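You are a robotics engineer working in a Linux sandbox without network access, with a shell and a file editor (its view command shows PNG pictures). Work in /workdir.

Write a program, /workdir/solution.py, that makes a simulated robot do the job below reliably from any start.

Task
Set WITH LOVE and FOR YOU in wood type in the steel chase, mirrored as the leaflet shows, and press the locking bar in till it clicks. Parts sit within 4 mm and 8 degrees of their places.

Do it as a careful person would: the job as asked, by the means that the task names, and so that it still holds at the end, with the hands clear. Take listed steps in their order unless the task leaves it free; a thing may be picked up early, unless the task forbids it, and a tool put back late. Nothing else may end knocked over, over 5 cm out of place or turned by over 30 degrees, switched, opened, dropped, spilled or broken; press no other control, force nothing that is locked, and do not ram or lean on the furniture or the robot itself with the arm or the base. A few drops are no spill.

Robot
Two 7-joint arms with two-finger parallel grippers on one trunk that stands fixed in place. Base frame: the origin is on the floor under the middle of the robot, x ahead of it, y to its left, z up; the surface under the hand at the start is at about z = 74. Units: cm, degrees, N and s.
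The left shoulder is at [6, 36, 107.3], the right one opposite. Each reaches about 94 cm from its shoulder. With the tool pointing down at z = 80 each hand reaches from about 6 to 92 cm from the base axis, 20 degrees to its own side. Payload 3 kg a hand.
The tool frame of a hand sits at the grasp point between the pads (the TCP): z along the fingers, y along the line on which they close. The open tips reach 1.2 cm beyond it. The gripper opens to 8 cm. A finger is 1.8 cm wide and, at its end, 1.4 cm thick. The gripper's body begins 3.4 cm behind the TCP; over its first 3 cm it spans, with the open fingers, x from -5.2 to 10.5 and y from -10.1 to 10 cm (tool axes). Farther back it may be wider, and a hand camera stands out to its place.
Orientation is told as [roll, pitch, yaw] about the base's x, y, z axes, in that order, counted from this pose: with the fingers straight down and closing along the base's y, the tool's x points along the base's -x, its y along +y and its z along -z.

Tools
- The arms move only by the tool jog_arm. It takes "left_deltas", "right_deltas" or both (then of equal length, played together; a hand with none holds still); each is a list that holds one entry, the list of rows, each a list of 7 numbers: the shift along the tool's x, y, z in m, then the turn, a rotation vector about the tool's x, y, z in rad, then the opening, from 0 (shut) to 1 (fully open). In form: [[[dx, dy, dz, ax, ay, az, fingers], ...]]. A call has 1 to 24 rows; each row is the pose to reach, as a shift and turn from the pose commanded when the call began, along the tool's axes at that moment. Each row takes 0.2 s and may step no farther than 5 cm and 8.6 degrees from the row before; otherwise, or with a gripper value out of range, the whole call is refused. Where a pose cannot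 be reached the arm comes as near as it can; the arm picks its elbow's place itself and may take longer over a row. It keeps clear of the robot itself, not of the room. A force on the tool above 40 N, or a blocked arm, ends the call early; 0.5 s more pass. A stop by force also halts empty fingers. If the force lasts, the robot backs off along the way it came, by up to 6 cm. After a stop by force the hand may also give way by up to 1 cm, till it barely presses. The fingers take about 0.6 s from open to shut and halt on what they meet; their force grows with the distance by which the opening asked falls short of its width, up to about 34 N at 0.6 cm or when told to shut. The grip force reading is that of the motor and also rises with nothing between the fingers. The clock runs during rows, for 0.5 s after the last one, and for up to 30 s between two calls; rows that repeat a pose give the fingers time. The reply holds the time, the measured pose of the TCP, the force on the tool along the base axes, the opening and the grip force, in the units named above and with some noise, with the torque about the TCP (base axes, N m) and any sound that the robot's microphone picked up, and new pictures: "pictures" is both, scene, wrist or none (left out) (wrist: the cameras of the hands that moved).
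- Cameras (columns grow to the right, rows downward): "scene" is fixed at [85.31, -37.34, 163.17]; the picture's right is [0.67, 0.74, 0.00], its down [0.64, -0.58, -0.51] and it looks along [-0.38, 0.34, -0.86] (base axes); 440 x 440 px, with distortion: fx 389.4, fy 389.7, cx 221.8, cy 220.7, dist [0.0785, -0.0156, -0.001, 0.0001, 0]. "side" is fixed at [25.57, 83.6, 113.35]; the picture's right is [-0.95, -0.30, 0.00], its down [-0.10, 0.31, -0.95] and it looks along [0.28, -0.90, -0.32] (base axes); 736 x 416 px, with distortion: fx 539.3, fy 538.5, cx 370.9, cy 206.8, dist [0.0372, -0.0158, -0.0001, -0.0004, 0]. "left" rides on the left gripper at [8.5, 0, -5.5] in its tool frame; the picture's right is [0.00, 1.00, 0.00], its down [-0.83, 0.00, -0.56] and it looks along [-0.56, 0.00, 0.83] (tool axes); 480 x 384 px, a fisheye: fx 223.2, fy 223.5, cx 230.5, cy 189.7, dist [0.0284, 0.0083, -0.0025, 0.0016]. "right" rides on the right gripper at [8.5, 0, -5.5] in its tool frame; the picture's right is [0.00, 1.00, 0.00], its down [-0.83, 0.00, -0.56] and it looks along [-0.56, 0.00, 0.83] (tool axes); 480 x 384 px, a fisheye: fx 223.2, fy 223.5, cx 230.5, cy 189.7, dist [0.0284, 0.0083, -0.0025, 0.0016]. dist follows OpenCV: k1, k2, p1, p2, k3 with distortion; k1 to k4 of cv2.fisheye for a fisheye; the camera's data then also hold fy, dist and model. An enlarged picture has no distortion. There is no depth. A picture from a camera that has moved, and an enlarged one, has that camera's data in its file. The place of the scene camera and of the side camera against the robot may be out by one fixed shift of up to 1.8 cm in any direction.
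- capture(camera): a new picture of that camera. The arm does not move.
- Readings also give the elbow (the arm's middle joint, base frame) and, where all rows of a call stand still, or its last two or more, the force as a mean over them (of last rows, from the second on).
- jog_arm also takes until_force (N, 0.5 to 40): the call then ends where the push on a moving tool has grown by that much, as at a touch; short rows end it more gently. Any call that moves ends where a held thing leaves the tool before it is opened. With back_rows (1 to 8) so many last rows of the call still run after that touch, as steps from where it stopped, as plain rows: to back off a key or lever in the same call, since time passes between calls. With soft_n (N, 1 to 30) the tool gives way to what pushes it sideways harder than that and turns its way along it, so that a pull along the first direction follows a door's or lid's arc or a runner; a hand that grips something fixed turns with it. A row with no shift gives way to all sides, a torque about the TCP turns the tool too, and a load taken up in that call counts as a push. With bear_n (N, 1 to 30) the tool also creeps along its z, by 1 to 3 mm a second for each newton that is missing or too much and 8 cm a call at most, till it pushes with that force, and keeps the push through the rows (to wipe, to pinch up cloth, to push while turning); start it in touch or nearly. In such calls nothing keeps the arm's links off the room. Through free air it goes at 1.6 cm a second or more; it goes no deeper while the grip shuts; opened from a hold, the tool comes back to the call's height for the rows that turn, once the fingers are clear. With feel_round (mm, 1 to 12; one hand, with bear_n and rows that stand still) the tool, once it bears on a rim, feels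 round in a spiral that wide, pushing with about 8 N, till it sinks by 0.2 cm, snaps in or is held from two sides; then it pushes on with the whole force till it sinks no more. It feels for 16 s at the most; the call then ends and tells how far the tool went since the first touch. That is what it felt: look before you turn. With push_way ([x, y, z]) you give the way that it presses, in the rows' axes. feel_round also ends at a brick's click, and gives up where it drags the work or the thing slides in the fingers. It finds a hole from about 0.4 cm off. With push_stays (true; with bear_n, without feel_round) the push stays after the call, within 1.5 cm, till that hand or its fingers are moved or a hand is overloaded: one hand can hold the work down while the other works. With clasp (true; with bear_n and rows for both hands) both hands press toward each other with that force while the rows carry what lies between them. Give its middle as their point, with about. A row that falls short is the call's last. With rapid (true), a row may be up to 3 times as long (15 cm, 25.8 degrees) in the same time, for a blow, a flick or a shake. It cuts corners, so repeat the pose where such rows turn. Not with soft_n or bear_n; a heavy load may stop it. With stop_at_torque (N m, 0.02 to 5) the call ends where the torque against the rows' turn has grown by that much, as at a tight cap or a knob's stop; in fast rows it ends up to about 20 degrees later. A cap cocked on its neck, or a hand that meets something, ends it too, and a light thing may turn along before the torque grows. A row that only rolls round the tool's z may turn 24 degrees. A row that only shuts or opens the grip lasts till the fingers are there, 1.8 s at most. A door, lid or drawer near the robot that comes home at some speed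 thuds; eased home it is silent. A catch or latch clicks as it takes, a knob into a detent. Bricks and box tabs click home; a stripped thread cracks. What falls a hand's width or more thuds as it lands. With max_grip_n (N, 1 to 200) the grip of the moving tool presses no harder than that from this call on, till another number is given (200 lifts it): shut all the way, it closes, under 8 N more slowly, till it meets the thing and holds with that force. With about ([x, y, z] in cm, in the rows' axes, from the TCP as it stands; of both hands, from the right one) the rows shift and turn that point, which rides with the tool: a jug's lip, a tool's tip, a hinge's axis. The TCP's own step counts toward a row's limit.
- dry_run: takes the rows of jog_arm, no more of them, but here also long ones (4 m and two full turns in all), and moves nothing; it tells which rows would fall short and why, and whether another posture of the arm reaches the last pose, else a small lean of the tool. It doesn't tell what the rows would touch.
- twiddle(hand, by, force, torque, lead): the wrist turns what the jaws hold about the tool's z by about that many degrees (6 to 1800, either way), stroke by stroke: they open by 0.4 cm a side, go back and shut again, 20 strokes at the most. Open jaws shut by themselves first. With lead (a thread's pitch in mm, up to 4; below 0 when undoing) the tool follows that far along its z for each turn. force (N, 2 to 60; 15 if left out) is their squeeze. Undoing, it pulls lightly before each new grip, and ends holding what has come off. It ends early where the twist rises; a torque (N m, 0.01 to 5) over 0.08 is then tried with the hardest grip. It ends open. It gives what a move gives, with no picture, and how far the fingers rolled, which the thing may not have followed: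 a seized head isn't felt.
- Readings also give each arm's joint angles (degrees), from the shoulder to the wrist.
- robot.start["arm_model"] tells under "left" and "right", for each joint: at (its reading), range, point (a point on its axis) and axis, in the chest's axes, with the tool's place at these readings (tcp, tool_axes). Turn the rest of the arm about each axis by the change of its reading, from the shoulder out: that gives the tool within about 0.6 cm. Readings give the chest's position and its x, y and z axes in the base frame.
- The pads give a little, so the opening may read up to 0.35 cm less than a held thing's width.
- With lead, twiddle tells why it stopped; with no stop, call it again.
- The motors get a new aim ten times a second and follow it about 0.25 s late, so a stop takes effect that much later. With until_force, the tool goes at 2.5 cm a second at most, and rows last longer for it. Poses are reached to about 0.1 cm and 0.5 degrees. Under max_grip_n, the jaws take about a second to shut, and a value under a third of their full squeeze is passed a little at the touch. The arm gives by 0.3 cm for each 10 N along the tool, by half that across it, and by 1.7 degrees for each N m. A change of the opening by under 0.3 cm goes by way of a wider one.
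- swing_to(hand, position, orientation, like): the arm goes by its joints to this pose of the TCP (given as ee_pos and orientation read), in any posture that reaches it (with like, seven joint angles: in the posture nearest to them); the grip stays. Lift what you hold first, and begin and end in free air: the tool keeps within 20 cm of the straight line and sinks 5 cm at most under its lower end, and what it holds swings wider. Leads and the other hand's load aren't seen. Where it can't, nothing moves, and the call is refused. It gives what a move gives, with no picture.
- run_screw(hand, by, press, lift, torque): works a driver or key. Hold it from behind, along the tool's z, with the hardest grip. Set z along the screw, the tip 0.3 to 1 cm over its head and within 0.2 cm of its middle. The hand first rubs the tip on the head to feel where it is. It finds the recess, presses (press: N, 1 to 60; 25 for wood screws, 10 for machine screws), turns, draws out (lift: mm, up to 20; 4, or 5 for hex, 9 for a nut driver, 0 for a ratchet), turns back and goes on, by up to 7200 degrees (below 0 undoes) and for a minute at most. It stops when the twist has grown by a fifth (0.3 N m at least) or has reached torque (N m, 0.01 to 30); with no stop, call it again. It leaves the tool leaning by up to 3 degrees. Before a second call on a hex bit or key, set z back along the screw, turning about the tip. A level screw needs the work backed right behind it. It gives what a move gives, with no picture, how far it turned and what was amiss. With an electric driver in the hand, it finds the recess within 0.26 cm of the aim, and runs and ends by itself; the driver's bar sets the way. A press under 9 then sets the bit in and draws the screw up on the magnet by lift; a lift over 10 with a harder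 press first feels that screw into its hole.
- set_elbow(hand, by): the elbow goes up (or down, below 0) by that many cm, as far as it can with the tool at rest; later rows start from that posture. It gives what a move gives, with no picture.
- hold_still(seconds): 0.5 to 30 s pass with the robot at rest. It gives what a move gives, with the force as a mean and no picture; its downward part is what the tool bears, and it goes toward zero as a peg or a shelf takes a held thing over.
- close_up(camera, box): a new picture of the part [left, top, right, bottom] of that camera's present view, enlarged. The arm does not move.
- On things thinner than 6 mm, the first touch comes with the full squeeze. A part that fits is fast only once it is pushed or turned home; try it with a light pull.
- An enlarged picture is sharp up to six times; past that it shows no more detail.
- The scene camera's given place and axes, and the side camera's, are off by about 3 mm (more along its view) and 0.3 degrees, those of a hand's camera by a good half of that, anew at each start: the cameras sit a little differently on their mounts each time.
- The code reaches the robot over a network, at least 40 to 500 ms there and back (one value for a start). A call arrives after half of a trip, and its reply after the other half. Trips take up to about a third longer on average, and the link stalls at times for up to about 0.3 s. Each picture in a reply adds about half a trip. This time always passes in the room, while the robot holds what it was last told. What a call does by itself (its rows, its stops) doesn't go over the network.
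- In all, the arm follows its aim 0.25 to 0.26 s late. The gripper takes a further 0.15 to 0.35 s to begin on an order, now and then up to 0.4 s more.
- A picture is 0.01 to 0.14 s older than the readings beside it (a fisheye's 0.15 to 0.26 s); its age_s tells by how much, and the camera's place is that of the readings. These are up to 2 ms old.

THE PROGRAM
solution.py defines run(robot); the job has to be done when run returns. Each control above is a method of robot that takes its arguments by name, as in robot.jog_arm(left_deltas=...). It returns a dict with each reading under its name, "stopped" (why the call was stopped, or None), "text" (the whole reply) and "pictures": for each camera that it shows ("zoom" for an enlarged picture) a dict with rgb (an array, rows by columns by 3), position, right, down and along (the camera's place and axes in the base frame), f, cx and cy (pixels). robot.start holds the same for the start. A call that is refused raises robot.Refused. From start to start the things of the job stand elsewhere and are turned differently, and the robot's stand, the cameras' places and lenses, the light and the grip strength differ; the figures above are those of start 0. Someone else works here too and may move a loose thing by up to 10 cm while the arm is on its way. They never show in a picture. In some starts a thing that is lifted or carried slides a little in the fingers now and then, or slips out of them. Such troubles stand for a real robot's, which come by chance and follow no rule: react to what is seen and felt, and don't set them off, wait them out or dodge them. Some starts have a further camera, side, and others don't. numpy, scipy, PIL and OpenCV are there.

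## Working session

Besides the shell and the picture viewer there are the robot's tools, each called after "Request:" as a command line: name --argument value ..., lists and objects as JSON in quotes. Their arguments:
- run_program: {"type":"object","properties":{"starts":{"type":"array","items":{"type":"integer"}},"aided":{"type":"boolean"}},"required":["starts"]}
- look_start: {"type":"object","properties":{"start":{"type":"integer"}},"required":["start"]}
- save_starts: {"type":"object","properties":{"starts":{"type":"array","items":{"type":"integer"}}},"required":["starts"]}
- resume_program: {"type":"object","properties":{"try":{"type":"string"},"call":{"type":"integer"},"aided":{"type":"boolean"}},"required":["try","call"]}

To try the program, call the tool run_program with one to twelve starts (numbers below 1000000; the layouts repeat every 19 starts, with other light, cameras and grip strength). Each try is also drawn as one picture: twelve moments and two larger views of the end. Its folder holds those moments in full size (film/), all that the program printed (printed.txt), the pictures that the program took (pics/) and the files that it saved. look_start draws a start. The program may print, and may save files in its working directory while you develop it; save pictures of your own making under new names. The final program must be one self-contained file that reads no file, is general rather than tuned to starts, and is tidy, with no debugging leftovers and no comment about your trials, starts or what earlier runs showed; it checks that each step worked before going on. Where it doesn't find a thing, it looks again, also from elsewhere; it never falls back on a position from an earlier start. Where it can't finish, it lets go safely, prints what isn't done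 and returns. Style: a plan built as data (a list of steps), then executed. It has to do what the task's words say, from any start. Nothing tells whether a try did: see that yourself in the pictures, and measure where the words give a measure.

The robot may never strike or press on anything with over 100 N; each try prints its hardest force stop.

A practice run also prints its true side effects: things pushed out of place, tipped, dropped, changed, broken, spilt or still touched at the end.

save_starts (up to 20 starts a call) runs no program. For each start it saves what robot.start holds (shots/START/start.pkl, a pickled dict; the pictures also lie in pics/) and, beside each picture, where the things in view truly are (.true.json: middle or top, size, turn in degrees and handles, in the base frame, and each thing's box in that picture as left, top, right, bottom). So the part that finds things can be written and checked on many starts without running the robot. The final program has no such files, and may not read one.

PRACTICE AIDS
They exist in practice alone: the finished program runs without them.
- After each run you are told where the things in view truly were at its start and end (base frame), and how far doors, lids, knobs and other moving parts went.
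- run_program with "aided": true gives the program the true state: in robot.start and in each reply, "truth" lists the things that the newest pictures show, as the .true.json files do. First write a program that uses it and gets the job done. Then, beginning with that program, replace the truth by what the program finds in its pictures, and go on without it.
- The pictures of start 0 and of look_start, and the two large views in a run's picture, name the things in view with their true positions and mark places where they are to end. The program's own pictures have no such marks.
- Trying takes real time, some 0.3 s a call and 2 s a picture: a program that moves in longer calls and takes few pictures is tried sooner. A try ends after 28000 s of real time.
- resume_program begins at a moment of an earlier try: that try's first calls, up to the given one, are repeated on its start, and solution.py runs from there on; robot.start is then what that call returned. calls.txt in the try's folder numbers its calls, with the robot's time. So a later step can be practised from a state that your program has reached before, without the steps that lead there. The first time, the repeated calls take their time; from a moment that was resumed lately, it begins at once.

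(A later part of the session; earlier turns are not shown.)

View /workdir/w/a.png

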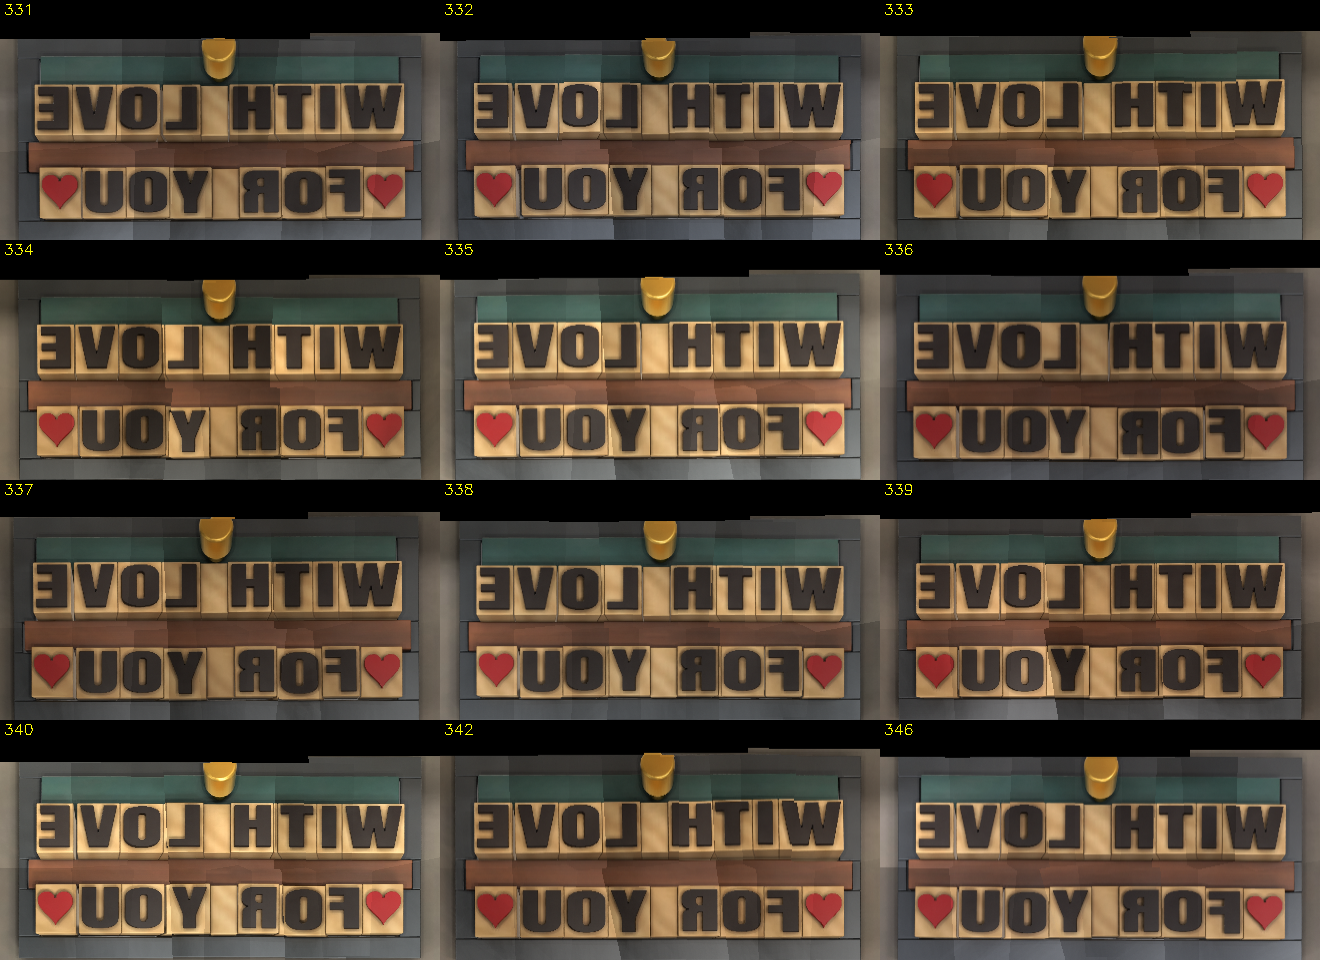

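View /workdir/runs/032_start342/film.png

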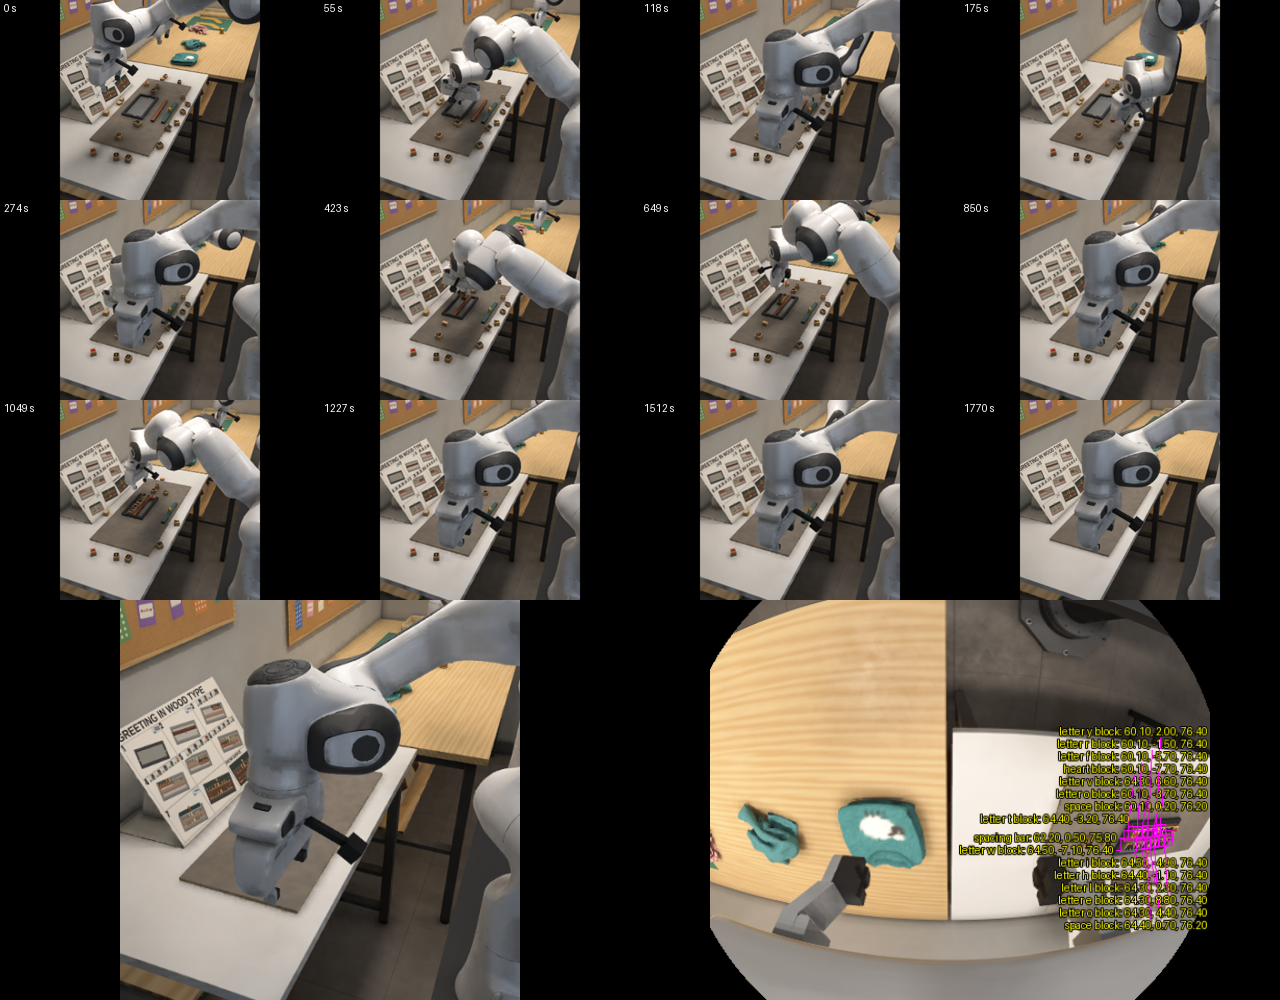

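Request:
run_program --starts '[341,343,344,345,347,348,349,350,358,361,365,384]'

```text
start 341: the program ran to its end; ended at 1356 s after 1029 calls; force stops 0; side effects: none; picture: runs/033_start341/film.png
truly, at the start (base frame, cm): spacing bar middle [49.5, 15.9, 75.5], turned -6.0 degrees; letter w block middle [48.8, 26.1, 76.1], turned -92.0 degrees; letter i block middle [38.7, -14.9, 76.1], turned 164.0 degrees; letter t block middle [65.2, -12.4, 75.2], turned -119.0 degrees; letter h block middle [51.3, 37.0, 75.2], turned -16.0 degrees; space block middle [31.8, -2.3, 75.0], turned 119.0 degrees; letter l block middle [49.7, -28.3, 76.1], turned -31.0 degrees; letter o block middle [31.6, 26.9, 75.2], turned 162.0 degrees; letter v block middle [48.5, -35.9, 75.2], turned 85.0 degrees; letter e block middle [33.4, 21.4, 75.2], turned -27.0 degrees; heart block middle [47.1, -23.2, 76.1], turned -106.0 degrees; letter f block middle [62.6, -35.5, 75.2], turned -60.0 degrees; letter o block middle [65.9, 16.6, 75.2], turned -96.0 degrees; letter r block middle [66.4, 25.3, 75.2], turned 34.0 degrees; space block middle [36.8, -30.2, 75.9], turned -143.0 degrees; letter y block middle [33.5, 15.5, 75.2], turned -110.0 degrees
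truly, at the end (base frame, cm): spacing bar middle [52.3, 0.5, 75.8], turned -90.0 degrees; letter w block middle [54.4, -7.2, 76.4], turned -90.0 degrees; letter i block middle [54.4, -4.9, 76.4], turned -90.0 degrees; letter t block middle [54.4, -3.2, 76.4], turned -90.0 degrees; letter h block middle [54.4, -1.1, 76.4], turned -90.0 degrees; space block middle [50.1, 0.3, 76.2], turned 89.0 degrees; letter l block middle [54.4, 2.4, 76.4], turned -90.0 degrees; letter o block middle [50.1, -3.7, 76.4], turned 90.0 degrees; letter v block middle [54.4, 6.7, 76.4], turned -90.0 degrees; letter e block middle [54.4, 8.8, 76.4], turned -90.0 degrees; heart block middle [50.1, 8.8, 76.4], turned -90.0 degrees; letter f block middle [50.2, -5.7, 76.4], turned -90.0 degrees; letter o block middle [50.2, 4.3, 76.4], turned 90.0 degrees; letter r block middle [50.1, -1.5, 76.4], turned -90.0 degrees; space block middle [54.4, 0.7, 76.2], turned -90.0 degrees; letter y block middle [50.2, 2.1, 76.4], turned -90.0 degrees
Trouble: the W is not where it was.
Both lines are set and locked.

start 343: the program ran to its end; ended at 1508 s after 1043 calls; force stops 0; side effects: none; picture: runs/033_start343/film.png
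truly, at the start (base frame, cm): spacing bar middle [27.2, -8.0, 74.6], turned -99.0 degrees; letter w block middle [36.1, 11.8, 76.1], turned 74.0 degrees; letter i block middle [56.7, -33.6, 76.1], turned 173.0 degrees; letter t block middle [51.6, -40.4, 76.1], turned 169.0 degrees; letter h block middle [59.7, -1.6, 75.2], turned -10.0 degrees; space block middle [37.0, -0.8, 75.9], turned 102.0 degrees; letter l block middle [42.0, -45.5, 75.2], turned -70.0 degrees; letter o block middle [53.8, 18.0, 76.1], turned 163.0 degrees; letter v block middle [28.0, -21.8, 75.2], turned -165.0 degrees; letter e block middle [39.5, -12.4, 76.1], turned 147.0 degrees; heart block middle [39.9, -39.4, 76.1], turned 89.0 degrees; letter f block middle [54.4, -29.5, 76.1], turned 72.0 degrees; letter o block middle [61.6, 16.9, 75.2], turned 65.0 degrees; letter r block middle [48.3, 9.4, 76.1], turned 127.0 degrees; space block middle [61.9, -34.7, 75.0], turned -64.0 degrees; letter y block middle [54.3, 8.7, 76.1], turned 83.0 degrees
truly, at the end (base frame, cm): spacing bar middle [47.2, -9.5, 75.8], turned -90.0 degrees; letter w block middle [49.4, -17.2, 76.4], turned -90.0 degrees; letter i block middle [49.4, -14.9, 76.4], turned -90.0 degrees; letter t block middle [49.4, -13.3, 76.4], turned -90.0 degrees; letter h block middle [49.4, -11.2, 76.4], turned -90.0 degrees; space block middle [49.3, -9.4, 76.2], turned 90.0 degrees; letter l block middle [49.3, -7.7, 76.4], turned -90.0 degrees; letter o block middle [45.1, -13.6, 76.4], turned 89.0 degrees; letter v block middle [49.3, -3.4, 76.4], turned -90.0 degrees; letter e block middle [49.3, -1.3, 76.4], turned -90.0 degrees; heart block middle [45.0, -17.7, 76.4], turned -90.0 degrees; letter f block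 middle [45.1, -15.7, 76.4], turned -90.0 degrees; letter o block middle [45.1, -5.7, 76.4], turned -90.0 degrees; letter r block middle [45.1, -11.4, 76.4], turned -91.0 degrees; space block middle [45.1, -9.7, 76.2], turned 89.0 degrees; letter y block middle [45.1, -7.9, 76.4], turned -91.0 degrees
Both lines are set and locked.

start 344: the program ran to its end; ended at 1814 s after 1421 calls; force stops 0; side effects: none; picture: runs/033_start344/film.png
truly, at the start (base frame, cm): spacing bar middle [42.9, -4.5, 75.5], turned -89.0 degrees; letter w block middle [58.6, 23.7, 76.1], turned 118.0 degrees; letter i block middle [32.7, -3.0, 75.2], turned -9.0 degrees; letter t block middle [62.4, -32.8, 76.1], turned 137.0 degrees; letter h block middle [46.2, 27.6, 75.7], turned 43.0 degrees; space block middle [35.7, 10.2, 75.9], turned -6.0 degrees; letter l block middle [38.2, -3.8, 76.1], turned 135.0 degrees; letter o block middle [40.3, 28.9, 75.1], turned -22.0 degrees; letter v block middle [31.6, -23.6, 75.2], turned -22.0 degrees; letter e block middle [32.5, -10.4, 75.3], turned 101.0 degrees; heart block middle [36.6, -20.1, 76.1], turned -45.0 degrees; letter f block middle [33.8, -38.1, 75.2], turned 67.0 degrees; letter o block middle [43.1, -19.3, 76.1], turned -5.0 degrees; letter r block middle [56.5, 33.3, 75.2], turned 119.0 degrees; space block middle [56.0, -35.1, 75.9], turned -115.0 degrees; letter y block middle [49.0, 15.6, 76.1], turned 96.0 degrees
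truly, at the end (base frame, cm): spacing bar middle [52.3, -4.5, 75.8], turned -90.0 degrees; letter w block middle [54.4, -12.2, 76.4], turned -90.0 degrees; letter i block middle [54.4, -9.9, 76.4], turned 90.0 degrees; letter t block middle [54.4, -8.3, 76.4], turned -90.0 degrees; letter h block middle [54.4, -6.2, 76.4], turned -90.0 degrees; space block middle [54.4, -4.3, 76.2], turned -90.0 degrees; letter l block middle [54.4, -2.7, 76.4], turned -90.0 degrees; letter o block middle [50.2, -8.6, 76.4], turned -91.0 degrees; letter v block middle [54.4, 1.7, 76.4], turned -90.0 degrees; letter e block middle [54.4, 3.7, 76.4], turned -90.0 degrees; heart block middle [50.1, -12.7, 76.4], turned -91.0 degrees; letter f block middle [50.1, -10.7, 76.4], turned -91.0 degrees; letter o block middle [54.4, -0.6, 76.4], turned 90.0 degrees; letter r block middle [50.2, -6.5, 76.4], turned -90.0 degrees; space block middle [50.2, -4.7, 76.2], turned -90.0 degrees; letter y block middle [50.1, -3.0, 76.4], turned -91.0 degrees
Trouble: the T has slid in the fingers.
Trouble: the T has slid in the fingers.
Trouble: the O has slid in the fingers.
Both lines are set and locked.

start 345: the program ran to its end; ended at 1377 s after 1199 calls; force stops 0; side effects: none; picture: runs/033_start345/film.png
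truly, at the start (base frame, cm): spacing bar middle [37.9, 0.5, 75.5], turned -89.0 degrees; letter w block middle [30.5, -3.9, 76.1], turned -64.0 degrees; letter i block middle [32.8, -22.4, 76.1], turned -38.0 degrees; letter t block middle [62.7, -29.3, 75.2], turned 139.0 degrees; letter h block middle [41.8, 20.3, 76.1], turned -12.0 degrees; space block middle [59.8, 0.8, 75.0], turned -166.0 degrees; letter l block middle [52.2, -35.9, 75.2], turned 117.0 degrees; letter o block middle [27.9, 13.6, 75.2], turned 6.0 degrees; letter v block middle [31.0, -18.0, 76.1], turned -161.0 degrees; letter e block middle [57.8, 8.7, 76.1], turned 88.0 degrees; heart block middle [26.8, -23.2, 75.2], turned -77.0 degrees; letter f block middle [54.6, -22.2, 76.1], turned -50.0 degrees; letter o block middle [47.6, 22.6, 76.1], turned 22.0 degrees; letter r block middle [34.8, 26.9, 76.1], turned 49.0 degrees; space block middle [39.9, -16.4, 75.9], turned -165.0 degrees; letter y block middle [62.3, 28.1, 75.2], turned 145.0 degrees
truly, at the end (base frame, cm): spacing bar middle [47.3, 0.4, 75.8], turned -90.0 degrees; letter w block middle [49.4, -7.2, 76.4], turned -90.0 degrees; letter i block middle [49.4, -5.0, 76.4], turned 90.0 degrees; letter t block middle [49.4, -3.3, 76.4], turned -90.0 degrees; letter h block middle [49.4, -1.2, 76.4], turned -90.0 degrees; space block middle [45.1, 0.2, 76.2], turned 90.0 degrees; letter l block middle [49.4, 2.3, 76.4], turned -90.0 degrees; letter o block middle [45.1, -3.7, 76.4], turned 90.0 degrees; letter v block middle [49.4, 6.5, 76.4], turned -90.0 degrees; letter e block middle [49.4, 8.7, 76.4], turned -89.0 degrees; heart block middle [45.2, 8.7, 76.4], turned -90.0 degrees; letter f block middle [45.2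, -5.8, 76.4], turned -90.0 degrees; letter o block middle [49.4, 4.3, 76.4], turned 90.0 degrees; letter r block middle [45.2, -1.6, 76.4], turned -90.0 degrees; space block middle [49.4, 0.6, 76.2], turned -90.0 degrees; letter y block middle [45.2, 2.0, 76.4], turned -90.0 degrees
Trouble: the W has slid in the fingers.
Trouble: the T has slid in the fingers.
Trouble: the fingers did not get hold of the H.
Both lines are set and locked.

start 347: the program ran to its end; ended at 1891 s after 1258 calls; force stops 0; side effects: none; picture: runs/033_start347/film.png
truly, at the start (base frame, cm): spacing bar middle [52.9, 0.5, 75.5], turned -89.0 degrees; letter w block middle [63.8, 25.0, 76.1], turned -179.0 degrees; letter i block middle [43.7, -35.1, 75.2], turned 35.0 degrees; letter t block middle [59.1, -31.5, 75.7], turned -151.0 degrees; letter h block middle [73.0, 7.8, 76.1], turned -106.0 degrees; space block middle [42.1, -17.2, 75.0], turned -57.0 degrees; letter l block middle [67.8, -15.4, 76.1], turned -15.0 degrees; letter o block middle [72.4, -1.6, 76.1], turned 76.0 degrees; letter v block middle [69.1, -35.0, 75.2], turned 85.0 degrees; letter e block middle [69.9, 26.5, 76.1], turned 153.0 degrees; heart block middle [58.1, -35.9, 75.2], turned 32.0 degrees; letter f block middle [75.3, -27.4, 75.2], turned 12.0 degrees; letter o block middle [55.6, 17.4, 76.1], turned -137.0 degrees; letter r block middle [68.7, 37.9, 75.2], turned 38.0 degrees; space block middle [74.5, -35.6, 75.0], turned -10.0 degrees; letter y block middle [43.2, 21.0, 75.2], turned -61.0 degrees
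truly, at the end (base frame, cm): spacing bar middle [62.3, 0.4, 75.8], turned -90.0 degrees; letter w block middle [64.4, -7.2, 76.4], turned -90.0 degrees; letter i block middle [64.4, -4.9, 76.4], turned 90.0 degrees; letter t block middle [64.4, -3.3, 76.4], turned -90.0 degrees; letter h block middle [64.4, -1.2, 76.4], turned -90.0 degrees; space block middle [64.4, 0.6, 76.2], turned 90.0 degrees; letter l block middle [64.4, 2.3, 76.4], turned -90.0 degrees; letter o block middle [60.2, 4.2, 76.4], turned 90.0 degrees; letter v block middle [64.4, 6.6, 76.4], turned -90.0 degrees; letter e block middle [64.4, 8.8, 76.4], turned -90.0 degrees; heart block middle [60.1, 8.7, 76.4], turned -90.0 degrees; letter f block middle [60.2, -5.7, 76.4], turned -90.0 degrees; letter o block middle [64.4, 4.3, 76.4], turned -90.0 degrees; letter r block middle [60.2, -1.5, 76.4], turned -90.0 degrees; space block middle [60.2, 0.3, 76.2], turned 90.0 degrees; letter y block middle [60.1, 2.1, 76.4], turned -90.0 degrees
Trouble: the V has slid in the fingers.
Trouble: the Y has slid in the fingers.
Both lines are set and locked.

start 348: the program ran to its end; ended at 1467 s after 1211 calls; force stops 0; side effects: none; picture: runs/033_start348/film.png
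truly, at the start (base frame, cm): spacing bar middle [38.6, -0.3, 75.5], turned 97.0 degrees; letter w block middle [59.7, 14.7, 75.7], turned -152.0 degrees; letter i block middle [28.3, -3.2, 75.2], turned 98.0 degrees; letter t block middle [55.4, -32.1, 75.6], turned -26.0 degrees; letter h block middle [38.9, 18.7, 76.1], turned 20.0 degrees; space block middle [37.9, -28.2, 75.9], turned 114.0 degrees; letter l block middle [28.4, -14.3, 75.2], turned 80.0 degrees; letter o block middle [33.1, 26.8, 76.1], turned -7.0 degrees; letter v block middle [28.4, -20.1, 75.2], turned 43.0 degrees; letter e block middle [57.8, 32.8, 75.6], turned 141.0 degrees; heart block middle [33.1, 15.1, 76.1], turned -60.0 degrees; letter f block middle [39.0, -21.4, 76.1], turned 165.0 degrees; letter o block middle [34.7, 34.3, 75.3], turned -177.0 degrees; letter r block middle [47.0, 38.2, 75.2], turned -76.0 degrees; space block middle [49.5, -35.5, 75.0], turned -4.0 degrees; letter y block middle [27.8, 21.2, 75.2], turned -2.0 degrees
truly, at the end (base frame, cm): spacing bar middle [47.3, 0.5, 75.8], turned 90.0 degrees; letter w block middle [49.4, -7.2, 76.4], turned -90.0 degrees; letter i block middle [49.4, -4.9, 76.4], turned 90.0 degrees; letter t block middle [49.4, -3.2, 76.4], turned -90.0 degrees; letter h block middle [49.4, -1.1, 76.4], turned -90.0 degrees; space block middle [49.4, 0.8, 76.2], turned -90.0 degrees; letter l block middle [49.4, 2.4, 76.4], turned -90.0 degrees; letter o block middle [45.2, -3.5, 76.4], turned 90.0 degrees; letter v block middle [49.3, 6.7, 76.4], turned -90.0 degrees; letter e block middle [49.3, 8.8, 76.4], turned -90.0 degrees; heart block middle [45.2, -7.7, 76.4], turned -90.0 degrees; letter f block middle [45.2,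 -5.7, 76.4], turned -90.0 degrees; letter o block middle [45.2, 4.3, 76.4], turned -90.0 degrees; letter r block middle [45.1, -1.4, 76.4], turned -90.0 degrees; space block middle [45.1, 0.4, 76.2], turned 90.0 degrees; letter y block middle [45.1, 2.1, 76.4], turned -90.0 degrees
Trouble: the fingers met something on the way to the L.
Trouble: the right arm does not reach where it was sent.
Both lines are set and locked.

start 349: the program ran to its end; ended at 2068 s after 1437 calls; force stops 0; side effects: none; picture: runs/033_start349/film.png
truly, at the start (base frame, cm): spacing bar middle [52.9, 0.5, 75.5], turned -89.0 degrees; letter w block middle [43.7, 16.0, 75.6], turned 153.0 degrees; letter i block middle [42.9, -24.0, 75.2], turned -77.0 degrees; letter t block middle [75.7, -7.0, 75.0], turned -112.0 degrees; letter h block middle [63.0, 35.1, 75.2], turned 92.0 degrees; space block middle [77.7, -30.5, 75.0], turned -13.0 degrees; letter l block middle [47.1, -18.7, 76.1], turned 130.0 degrees; letter o block middle [47.8, 31.1, 76.1], turned 91.0 degrees; letter v block middle [72.1, -36.3, 75.2], turned -3.0 degrees; letter e block middle [70.9, 26.3, 76.1], turned -72.0 degrees; heart block middle [70.6, 13.9, 76.1], turned -85.0 degrees; letter f block middle [76.1, -0.9, 74.9], turned -15.0 degrees; letter o block middle [54.0, 22.8, 76.1], turned -53.0 degrees; letter r block middle [61.4, 21.2, 76.1], turned -91.0 degrees; space block middle [71.2, -25.4, 75.9], turned 145.0 degrees; letter y block middle [44.0, 25.4, 75.6], turned 120.0 degrees
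truly, at the end (base frame, cm): spacing bar middle [62.2, 0.5, 75.8], turned -90.0 degrees; letter w block middle [64.2, -7.1, 76.4], turned -90.0 degrees; letter i block middle [64.2, -4.9, 76.4], turned 90.0 degrees; letter t block middle [64.2, -3.2, 76.4], turned -90.0 degrees; letter h block middle [64.2, -1.1, 76.4], turned -90.0 degrees; space block middle [60.1, 0.4, 76.2], turned -90.0 degrees; letter l block middle [64.2, 2.4, 76.4], turned -90.0 degrees; letter o block middle [60.1, -3.6, 76.4], turned 90.0 degrees; letter v block middle [64.3, 6.7, 76.4], turned -90.0 degrees; letter e block middle [64.2, 8.8, 76.4], turned -90.0 degrees; heart block middle [60.1, -7.7, 76.4], turned -90.0 degrees; letter f block middle [60.1, -5.7, 76.4], turned -90.0 degrees; letter o block middle [64.3, 4.4, 76.4], turned -90.0 degrees; letter r block middle [60.0, -1.4, 76.4], turned -90.0 degrees; space block middle [64.3, 0.7, 76.2], turned -90.0 degrees; letter y block middle [60.1, 2.1, 76.4], turned -90.0 degrees
Trouble: the T slipped out of the fingers.
Trouble: the H slipped out of the fingers.
Trouble: the F slipped out of the fingers.
Both lines are set and locked.

start 350: the program ran to its end; ended at 1853 s after 1486 calls; force stops 0; side effects: none; picture: runs/033_start350/film.png
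truly, at the start (base frame, cm): spacing bar middle [31.4, 2.1, 74.6], turned -88.0 degrees; letter w block middle [60.1, 19.2, 76.1], turned 112.0 degrees; letter i block middle [32.6, -23.8, 75.2], turned -173.0 degrees; letter t block middle [58.5, -42.3, 75.0], turned -17.0 degrees; letter h block middle [65.4, 11.4, 75.1], turned -143.0 degrees; space block middle [65.8, -22.1, 75.0], turned 142.0 degrees; letter l block middle [43.4, -35.8, 76.1], turned -22.0 degrees; letter o block middle [43.4, 7.2, 76.1], turned -14.0 degrees; letter v block middle [45.7, -23.6, 76.1], turned 18.0 degrees; letter e block middle [65.3, -0.1, 75.2], turned -83.0 degrees; heart block middle [31.5, -15.6, 75.2], turned -35.0 degrees; letter f block middle [47.2, -36.5, 76.1], turned 173.0 degrees; letter o block middle [54.1, 24.4, 75.1], turned -66.0 degrees; letter r block middle [33.1, 20.1, 75.0], turned 92.0 degrees; space block middle [66.9, -34.5, 75.0], turned 129.0 degrees; letter y block middle [45.6, 14.4, 76.1], turned 90.0 degrees
truly, at the end (base frame, cm): spacing bar middle [52.3, -9.5, 75.8], turned -90.0 degrees; letter w block middle [54.4, -17.2, 76.4], turned -90.0 degrees; letter i block middle [54.4, -14.9, 76.4], turned -90.0 degrees; letter t block middle [54.4, -13.3, 76.4], turned -90.0 degrees; letter h block middle [54.4, -11.2, 76.4], turned -90.0 degrees; space block middle [54.3, -9.4, 76.2], turned -90.0 degrees; letter l block middle [54.3, -7.7, 76.4], turned -90.0 degrees; letter o block middle [54.3, -5.7, 76.4], turned -90.0 degrees; letter v block middle [54.3, -3.4, 76.4], turned -90.0 degrees; letter e block middle [54.3, -1.3, 76.4], turned -90.0 degrees; heart block middle [50.2, -1.3, 76.4], turned -90.0 degrees; letter f block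 middle [50.1, -15.7, 76.4], turned -90.0 degrees; letter o block middle [50.1, -5.8, 76.4], turned -90.0 degrees; letter r block middle [50.2, -11.5, 76.4], turned -90.0 degrees; space block middle [50.1, -9.7, 76.2], turned 90.0 degrees; letter y block middle [50.1, -8.0, 76.4], turned -90.0 degrees
Trouble: the left arm does not reach where it was sent.
Both lines are set and locked.

start 358: the program ran to its end; ended at 1075 s after 882 calls; force stops 0; side effects: none; picture: runs/033_start358/film.png
truly, at the start (base frame, cm): spacing bar middle [40.2, -2.3, 75.5], turned 89.0 degrees; letter w block middle [52.7, -14.5, 76.1], turned 176.0 degrees; letter i block middle [34.8, -19.5, 76.1], turned -96.0 degrees; letter t block middle [34.6, -34.1, 75.2], turned -100.0 degrees; letter h block middle [60.7, 12.4, 75.2], turned -51.0 degrees; space block middle [55.1, -24.5, 75.9], turned 161.0 degrees; letter l block middle [48.7, -28.0, 76.1], turned -132.0 degrees; letter o block middle [57.4, -0.4, 76.1], turned -152.0 degrees; letter v block middle [54.6, -36.0, 75.2], turned -123.0 degrees; letter e block middle [31.5, 26.9, 76.1], turned -68.0 degrees; heart block middle [28.4, -11.1, 75.2], turned -44.0 degrees; letter f block middle [27.4, -16.3, 75.2], turned -152.0 degrees; letter o block middle [40.6, 36.9, 75.2], turned -148.0 degrees; letter r block middle [57.0, 28.3, 76.1], turned -113.0 degrees; space block middle [61.5, -21.7, 75.0], turned 3.0 degrees; letter y block middle [62.7, 26.5, 75.2], turned 48.0 degrees
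truly, at the end (base frame, cm): spacing bar middle [47.3, 0.5, 75.8], turned 90.0 degrees; letter w block middle [49.3, -7.2, 76.4], turned -90.0 degrees; letter i block middle [49.3, -4.9, 76.4], turned -90.0 degrees; letter t block middle [49.3, -3.3, 76.4], turned -90.0 degrees; letter h block middle [49.3, -1.2, 76.4], turned -90.0 degrees; space block middle [49.3, 0.6, 76.2], turned -90.0 degrees; letter l block middle [49.3, 2.3, 76.4], turned -90.0 degrees; letter o block middle [49.3, 4.3, 76.4], turned -90.0 degrees; letter v block middle [49.3, 6.6, 76.4], turned -90.0 degrees; letter e block middle [49.3, 8.8, 76.4], turned -90.0 degrees; heart block middle [45.2, 8.7, 76.4], turned -90.0 degrees; letter f block middle [45.2, -5.7, 76.4], turned -90.0 degrees; letter o block middle [45.2, 4.1, 76.4], turned -90.0 degrees; letter r block middle [45.1, -1.5, 76.4], turned -90.0 degrees; space block middle [45.2, 0.2, 76.2], turned 90.0 degrees; letter y block middle [45.2, 2.0, 76.4], turned -90.0 degrees
Both lines are set and locked.

start 361: the program ran to its end; ended at 2075 s after 1682 calls; force stops 0; side effects: none; picture: runs/033_start361/film.png
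truly, at the start (base frame, cm): spacing bar middle [52.9, 0.5, 75.5], turned -89.0 degrees; letter w block middle [58.0, 15.4, 76.1], turned -18.0 degrees; letter i block middle [75.6, 1.2, 74.6], turned 73.0 degrees; letter t block middle [63.9, -36.2, 75.2], turned 170.0 degrees; letter h block middle [43.9, 12.5, 75.6], turned 82.0 degrees; space block middle [64.5, -32.9, 74.7], turned -150.0 degrees; letter l block middle [45.6, -15.3, 76.1], turned 113.0 degrees; letter o block middle [51.9, 36.3, 75.2], turned -180.0 degrees; letter v block middle [53.3, -32.3, 75.2], turned 10.0 degrees; letter e block middle [41.8, -2.9, 75.2], turned -118.0 degrees; heart block middle [69.9, -21.0, 76.1], turned -51.0 degrees; letter f block middle [41.5, -10.6, 75.2], turned 56.0 degrees; letter o block middle [61.5, 26.7, 76.1], turned 82.0 degrees; letter r block middle [43.2, 24.6, 75.2], turned -40.0 degrees; space block middle [75.7, -1.7, 75.0], turned 177.0 degrees; letter y block middle [41.7, 7.1, 75.2], turned -62.0 degrees
truly, at the end (base frame, cm): spacing bar middle [62.3, 0.5, 75.8], turned -90.0 degrees; letter w block middle [64.3, -7.1, 76.4], turned -90.0 degrees; letter i block middle [64.3, -4.9, 76.4], turned -90.0 degrees; letter t block middle [64.4, -3.2, 76.4], turned -90.0 degrees; letter h block middle [64.4, -1.1, 76.4], turned -90.0 degrees; space block middle [60.2, 0.2, 76.2], turned 90.0 degrees; letter l block middle [64.4, 2.3, 76.4], turned -90.0 degrees; letter o block middle [60.1, -3.7, 76.4], turned -90.0 degrees; letter v block middle [64.4, 6.6, 76.4], turned -90.0 degrees; letter e block middle [64.3, 8.7, 76.4], turned -90.0 degrees; heart block middle [60.1, -7.7, 76.4], turned -90.0 degrees; letter f block middle [60.2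, -5.7, 76.4], turned -90.0 degrees; letter o block middle [64.4, 4.4, 76.4], turned 90.0 degrees; letter r block middle [60.2, -1.5, 76.4], turned -90.0 degrees; space block middle [64.4, 0.7, 76.2], turned 90.0 degrees; letter y block middle [60.2, 2.0, 76.4], turned -90.0 degrees
Trouble: the spacing bar is not where it was.
Trouble: the spacing bar slipped out of the fingers.
Trouble: the I slipped out of the fingers.
Trouble: the L has slid in the fingers.
Trouble: the V has slid in the fingers.
Both lines are set and locked.

start 365: the program ran to its end; ended at 1407 s after 1148 calls; force stops 0; side effects: none; picture: runs/033_start365/film.png
truly, at the start (base frame, cm): spacing bar middle [39.2, -25.1, 74.6], turned 88.0 degrees; letter w block middle [71.4, 24.6, 75.2], turned -151.0 degrees; letter i block middle [43.0, -32.1, 76.1], turned 109.0 degrees; letter t block middle [64.1, -39.8, 75.2], turned -69.0 degrees; letter h block middle [54.9, 11.6, 76.1], turned 10.0 degrees; space block middle [45.5, 11.6, 75.9], turned 100.0 degrees; letter l block middle [44.6, -42.4, 75.2], turned -54.0 degrees; letter o block middle [44.3, 19.8, 76.1], turned -46.0 degrees; letter v block middle [71.0, -23.0, 75.1], turned 10.0 degrees; letter e block middle [70.2, -2.5, 75.2], turned -67.0 degrees; heart block middle [67.2, -11.5, 76.1], turned 114.0 degrees; letter f block middle [71.0, -31.3, 75.2], turned -72.0 degrees; letter o block middle [44.7, 31.5, 75.2], turned -120.0 degrees; letter r block middle [39.1, 10.7, 75.7], turned -56.0 degrees; space block middle [60.4, -33.9, 75.9], turned -56.0 degrees; letter y block middle [61.6, 29.9, 75.2], turned 142.0 degrees
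truly, at the end (base frame, cm): spacing bar middle [57.1, -4.6, 75.8], turned -90.0 degrees; letter w block middle [59.1, -12.3, 76.4], turned -90.0 degrees; letter i block middle [59.1, -10.0, 76.4], turned -90.0 degrees; letter t block middle [59.1, -8.4, 76.4], turned -90.0 degrees; letter h block middle [59.1, -6.3, 76.4], turned -90.0 degrees; space block middle [55.0, -4.8, 76.2], turned 90.0 degrees; letter l block middle [59.2, -2.8, 76.4], turned -90.0 degrees; letter o block middle [59.2, -0.8, 76.4], turned -90.0 degrees; letter v block middle [59.2, 1.6, 76.4], turned -90.0 degrees; letter e block middle [59.2, 3.8, 76.4], turned -90.0 degrees; heart block middle [55.0, 3.6, 76.4], turned -90.0 degrees; letter f block middle [55.0, -10.8, 76.4], turned -90.0 degrees; letter o block middle [55.0, -0.8, 76.4], turned -90.0 degrees; letter r block middle [55.0, -6.6, 76.4], turned -90.0 degrees; space block middle [59.2, -4.5, 76.2], turned -90.0 degrees; letter y block middle [55.0, -2.9, 76.4], turned -90.0 degrees
Trouble: the I slipped out of the fingers.
Not in place: O.

start 384: the program ran to its end; ended at 1429 s after 1076 calls; force stops 0; side effects: none; picture: runs/033_start384/film.png
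truly, at the start (base frame, cm): spacing bar middle [39.2, -25.1, 74.6], turned 88.0 degrees; letter w block middle [71.4, 24.6, 75.2], turned -151.0 degrees; letter i block middle [43.0, -32.1, 76.1], turned 109.0 degrees; letter t block middle [64.1, -39.8, 75.2], turned -69.0 degrees; letter h block middle [54.9, 11.6, 76.1], turned 10.0 degrees; space block middle [45.5, 11.6, 75.9], turned 100.0 degrees; letter l block middle [44.6, -42.4, 75.2], turned -54.0 degrees; letter o block middle [44.3, 19.8, 76.1], turned -46.0 degrees; letter v block middle [71.0, -23.0, 75.1], turned 10.0 degrees; letter e block middle [70.2, -2.5, 75.2], turned -67.0 degrees; heart block middle [67.2, -11.5, 76.1], turned 114.0 degrees; letter f block middle [71.0, -31.3, 75.2], turned -72.0 degrees; letter o block middle [44.7, 31.5, 75.2], turned -120.0 degrees; letter r block middle [39.1, 10.7, 75.7], turned -56.0 degrees; space block middle [60.4, -33.9, 75.9], turned -56.0 degrees; letter y block middle [61.6, 29.9, 75.2], turned 142.0 degrees
truly, at the end (base frame, cm): spacing bar middle [57.2, -4.5, 75.8], turned 90.0 degrees; letter w block middle [59.3, -12.2, 76.4], turned -90.0 degrees; letter i block middle [59.3, -9.9, 76.4], turned -90.0 degrees; letter t block middle [59.3, -8.3, 76.4], turned -90.0 degrees; letter h block middle [59.3, -6.2, 76.4], turned -90.0 degrees; space block middle [55.1, -4.8, 76.2], turned 90.0 degrees; letter l block middle [59.3, -2.7, 76.4], turned -90.0 degrees; letter o block middle [59.3, -0.6, 76.4], turned -90.0 degrees; letter v block middle [59.3, 1.6, 76.4], turned -90.0 degrees; letter e block middle [59.3, 3.6, 76.4], turned -90.0 degrees; heart block middle [55.1, 3.7, 76.4], turned -90.0 degrees; letter f block middle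 [55.1, -10.7, 76.4], turned -90.0 degrees; letter o block middle [55.1, -8.7, 76.4], turned -90.0 degrees; letter r block middle [55.1, -6.5, 76.4], turned -90.0 degrees; space block middle [59.3, -4.4, 76.2], turned -90.0 degrees; letter y block middle [55.1, -3.0, 76.4], turned -90.0 degrees
Both lines are set and locked.
```

```bash
cd /workdir; OMP_NUM_THREADS=1 python3 t75.py $(cd runs; ls -d 033_*); tail -45 runs/033_start365/calls.txt | awk '{printf "%s:%s:%s ", $1,$2,substr($4,1,3)}'; echo; ls runs/033_start365/pics | sort -n | tail -50 | tr '\n' ' '; cat dev.py t54.py
```

```text
1104:1363.0:dry 1105:1367.6:jog 1106:1370.0:jog 1107:1370.2:clo 1108:1370.4:clo 1109:1370.6:clo 1110:1371.8:jog 1111:1372.8:jog 1112:1375.0:jog 1113:1379.2:jog 1114:1380.2:jog 1115:1381.3:jog 1116:1382.3:jog 1117:1386.0:jog 1118:1386.8:jog 1119:1388.2:jog 1120:1390.0:jog 1121:1391.2:jog 1122:1392.8:jog 1123:1393.8:jog 1124:1394.0:dry 1125:1395.2:jog 1126:1395.3:clo 1127:1395.6:clo 1128:1395.9:clo 1129:1396.1:clo 1130:1396.4:clo 1131:1396.7:clo 1132:1396.9:dry 1133:1398.3:jog 1134:1398.4:clo 1135:1398.7:clo 1136:1399.0:clo 1137:1399.2:clo 1138:1399.5:clo 1139:1400.0:clo 1140:1400.2:dry 1141:1401.5:jog 1142:1401.6:clo 1143:1401.9:clo 1144:1402.2:clo 1145:1402.5:clo 1146:1402.8:clo 1147:1403.0:clo 1148:1406.8:jog 
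1150_zoom.json 1150_zoom.png 1154_zoom.json 1154_zoom.png 1155_zoom.json 1155_zoom.png 1156_zoom.json 1156_zoom.png 1169_zoom.json 1169_zoom.png 1170_zoom.json 1170_zoom.png 1171_zoom.json 1171_zoom.png 1189_zoom.json 1189_zoom.png 1190_zoom.json 1190_zoom.png 1191_zoom.json 1191_zoom.png 1192_zoom.json 1192_zoom.png 1193_zoom.json 1193_zoom.png 1194_zoom.json 1194_zoom.png 1197_zoom.json 1197_zoom.png 1198_zoom.json 1198_zoom.png 1199_zoom.json 1199_zoom.png 1200_zoom.json 1200_zoom.png 1201_zoom.json 1201_zoom.png 1202_zoom.json 1202_zoom.png 1205_zoom.json 1205_zoom.png 1206_zoom.json 1206_zoom.png 1207_zoom.json 1207_zoom.png 1208_zoom.json 1208_zoom.png 1209_zoom.json 1209_zoom.png 1210_zoom.json 1210_zoom.png import json, cv2, numpy as np, glob, sys
sys.path.insert(0,'src')
from explib import proj, rpy, tool
from mont import mont
def load(f):
    c=json.load(open(f.replace('.png','.json')))
    for k in ('position','right','down','along','dist'):
        if k in c: c[k]=np.array(c[k],float)
    c['rgb']=cv2.imread(f)[:,:,::-1].copy()
    return c
def rect(c,x0,x1,y0,y1,z,s):
    # picture as seen from robot: up=+x, left=+y
    X,Y=np.meshgrid(np.arange(x1,x0,-1/s),np.arange(y1,y0,-1/s),indexing='ij')
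    uv=proj(c,np.stack([X.ravel(),Y.ravel(),np.full(X.size,z)],1)).reshape(X.shape+(2,)).astype(np.float32)
    return cv2.remap(c['rgb'],uv[...,0],uv[...,1],cv2.INTER_LINEAR)
def ray(c,u,v):
    d=c['right']*(u-c['cx'])/c['f']+c['down']*(v-c['cy'])/c.get('fy',c['f'])+c['along']; return d/np.linalg.norm(d)
def tri(obs):
    A=np.zeros((3,3));b=np.zeros(3)
    for c,u,v in obs:
        d=ray(c,u,v); M=np.eye(3)-np.outer(d,d); A+=M; b+=M@c['position']
    return np.linalg.solve(A,b)
def survey(s,run='008'):
    import pickle
    d=f'runs/{run}_start{s}'; C,log=pickle.load(open(d+'/log.pkl','rb'))
    fs=sorted(f for f in glob.glob(d+'/pics/*.png') if '/000_' not in f)
    assert len(fs)==len(log)
    return C,[(t,h,f) for (t,h),f in zip(log,fs)]
def truth(s):
    things={}
    for f in glob.glob(f'shots/{s%19}/pics/*.true.json'):
        for t in json.load(open(f))['things']: things[(t['name'],tuple(t['centre']))]=t
    return list(things.values())
def eyes_of(s):
    import pickle, sol
    d=pickle.load(open(f'shots/{s%19}/start.pkl','rb'))
    return {h:sol.Eye(sol.Pose(np.array(d[h+'_ee_pos']),rpy(*d[h+'_orientation'])).inverse()@sol.camera_pose(d['pictures'][h])) for h in ('left','right')}
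def views_of(s,pin=False):
    import sol
    C,L=survey(s); E=eyes_of(s)
    V=[]
    for t,h,f in L:
        v=sol.View(load(f),E[h],8.0); v.tag=t; v.hand=h; v.file=f; V.append(v)
    ch=sol.spot_chase(V[0],76.1)
    for h in E: E[h].tint=sol.mat_colour([v for v in V if v.hand==h and v.tag=='S1f'][0],ch)
    CV=[v for v in V if v.tag[0]=='C']
    ch,q=sol.fit_chase(CV,ch,(0.8,0.6),False)
    ch,q=sol.fit_chase(CV,ch,(0.6,0.5,0.3,0.2,0.12,0.1,0.1),True,*([1e-3] if pin else []))
    return V,ch,q,E

def overlay(v,pose,edges,mat,reach=0.15,k=2):
    import sol
    im=cv2.resize(v.rgb[:,:,::-1],None,fx=k,fy=k,interpolation=cv2.INTER_CUBIC)
    P,A,g=sol.probe(v,mat,pose,edges,reach)
    for p,a,d in zip(P,A,g):
        u=(v.project(p)+.5)*k-.5; w=(v.project(p+a*d)+.5)*k-.5
        cv2.circle(im,tuple(np.round(u).astype(int)),1,(0,255,0),-1); cv2.circle(im,tuple(np.round(w).astype(int)),1,(0,0,255),-1)
    return im
def cached(s):
    import pickle,os,sol
    C,L=survey(s); E=eyes_of(s); f=f'w/cal{s}.pkl'
    if not os.path.exists(f):
        V,ch,q,E=views_of(s,True); pickle.dump((ch.p,ch.R,{h:(e.error.p,e.error.R,e.tint) for h,e in E.items()}),open(f,'wb'))
    p,R,cal=pickle.load(open(f,'rb')); V=[]
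    for h,(a,b,t) in cal.items(): E[h].error=sol.Pose(a,b); E[h].tint=t
    for t,h,f in L:
        v=sol.View(load(f),E[h],8.0); v.tag=t; v.hand=h; v.file=f; V.append(v)
    return V,sol.Pose(p,R),E

def recorded(run):
    """start, list of (name, kwargs, reply) with picture files attached; call n is rec[n-1-offset]"""
    import pickle
    st,rec=pickle.load(open(f'runs/{run}/rec.pkl','rb'))
    fs=sorted((f for f in glob.glob(f'runs/{run}/pics/*.png') if '/000_' not in f),key=lambda f:int(f.split('/')[-1].split('_')[0]))
    ps=[p for r in rec for p in r[2]['pictures'].values()]
    for p,f in zip(ps[::-1],fs[::-1]): p['file']=f
    for k,p in st['pictures'].items(): p['rgb']=np.zeros((384,480,3),np.uint8)
    return st,rec
def rgb(p):
    p['rgb']=cv2.imread(p['file'])[:,:,::-1].copy(); return p
def rich(o):
    import sol
    if isinstance(o, dict) and '__c' in o:
        d = {k: rich(v) for k, v in o.items() if k != '__c'}
        if o['__c'] == 'HandState': return d
        x = object.__new__(getattr(sol,o['__c'])); x.__dict__.update(d); return x
    if isinstance(o, (list, tuple)): return type(o)(rich(v) for v in o)
    return o
def state(run,k):
    import pickle
    s=pickle.load(open(f'runs/{run}/state{k:02d}.pkl' if k!='end' else f'runs/{run}/state_end.pkl','rb'))
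    return s['n'],rich(s['bench']),{h['name']:h for h in rich(s['hands'])}
class Run:
    def __init__(s,run,k='end'):
        s.st,s.rec=recorded(run); n,s.bench,s.hands=state(run,k); s.off=state(run,'end')[0]-len(s.rec)
    def call(s,n): return s.rec[n-1-s.off]
    def pics(s,a,b): return [n for n in range(a,b+1) if s.call(n)[2]['pictures']]
    def reading(s,n):
        while 'left_ee_pos' not in s.call(n)[2]: n-=1
        return s.call(n)[2]
    def file(s,n): return list(s.call(n)[2]['pictures'].values())[0]['file']
    def view(s,n):
        import sol
        name,kw,rep=s.call(n); h=kw['camera']
        return sol.View(rgb(list(rep['pictures'].values())[0]),s.hands[h]['eye'],s.reading(n)[h+'_gripper_width'])
def draw(v,things,k=1):
    im=cv2.resize(v.rgb[:,:,::-1],None,fx=k,fy=k,interpolation=cv2.INTER_CUBIC)
    import sol,itertools
    for t in things:
        for pose,half in t.boxes():
            C=pose.out(sol.box_corners(half))
            if v.pose.into(C)[:,2].min()<1: continue
            for i,j in itertools.combinations(range(8),2):
                if bin(i^j).count('1')==1:
                    U=(v.project(np.linspace(C[i],C[j],12))+.5)*k-.5
                    cv2.polylines(im,[np.round(U.clip(-3000,3000)*16).astype(np.int32)],False,(0,255,0),1,cv2.LINE_AA,4)
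    return im
"""montage of the pictures of given calls: t54.py RUN size cols calls..."""
from dev import *
R=Run(sys.argv[1]); s=int(sys.argv[2]); cols=int(sys.argv[3]); ims=[]
for a in sys.argv[4:]:
    lo,_,hi=a.partition('-')
    for c in R.pics(int(lo),int(hi or lo)):
        im=cv2.imread(R.file(c)); k=s/max(im.shape[:2]); im=cv2.resize(im,None,fx=k,fy=k,interpolation=cv2.INTER_AREA if k<1 else cv2.INTER_CUBIC)
        o=np.zeros((s,s,3),np.uint8); o[:im.shape[0],:im.shape[1]]=im; cv2.putText(o,str(c),(3,14),0,0.5,(0,255,255),1); ims.append(o)
while len(ims)%cols: ims.append(ims[0]*0)
cv2.imwrite('w/a.png',np.vstack([np.hstack(ims[i:i+cols]) for i in range(0,len(ims),cols)])); print(len(ims))
```

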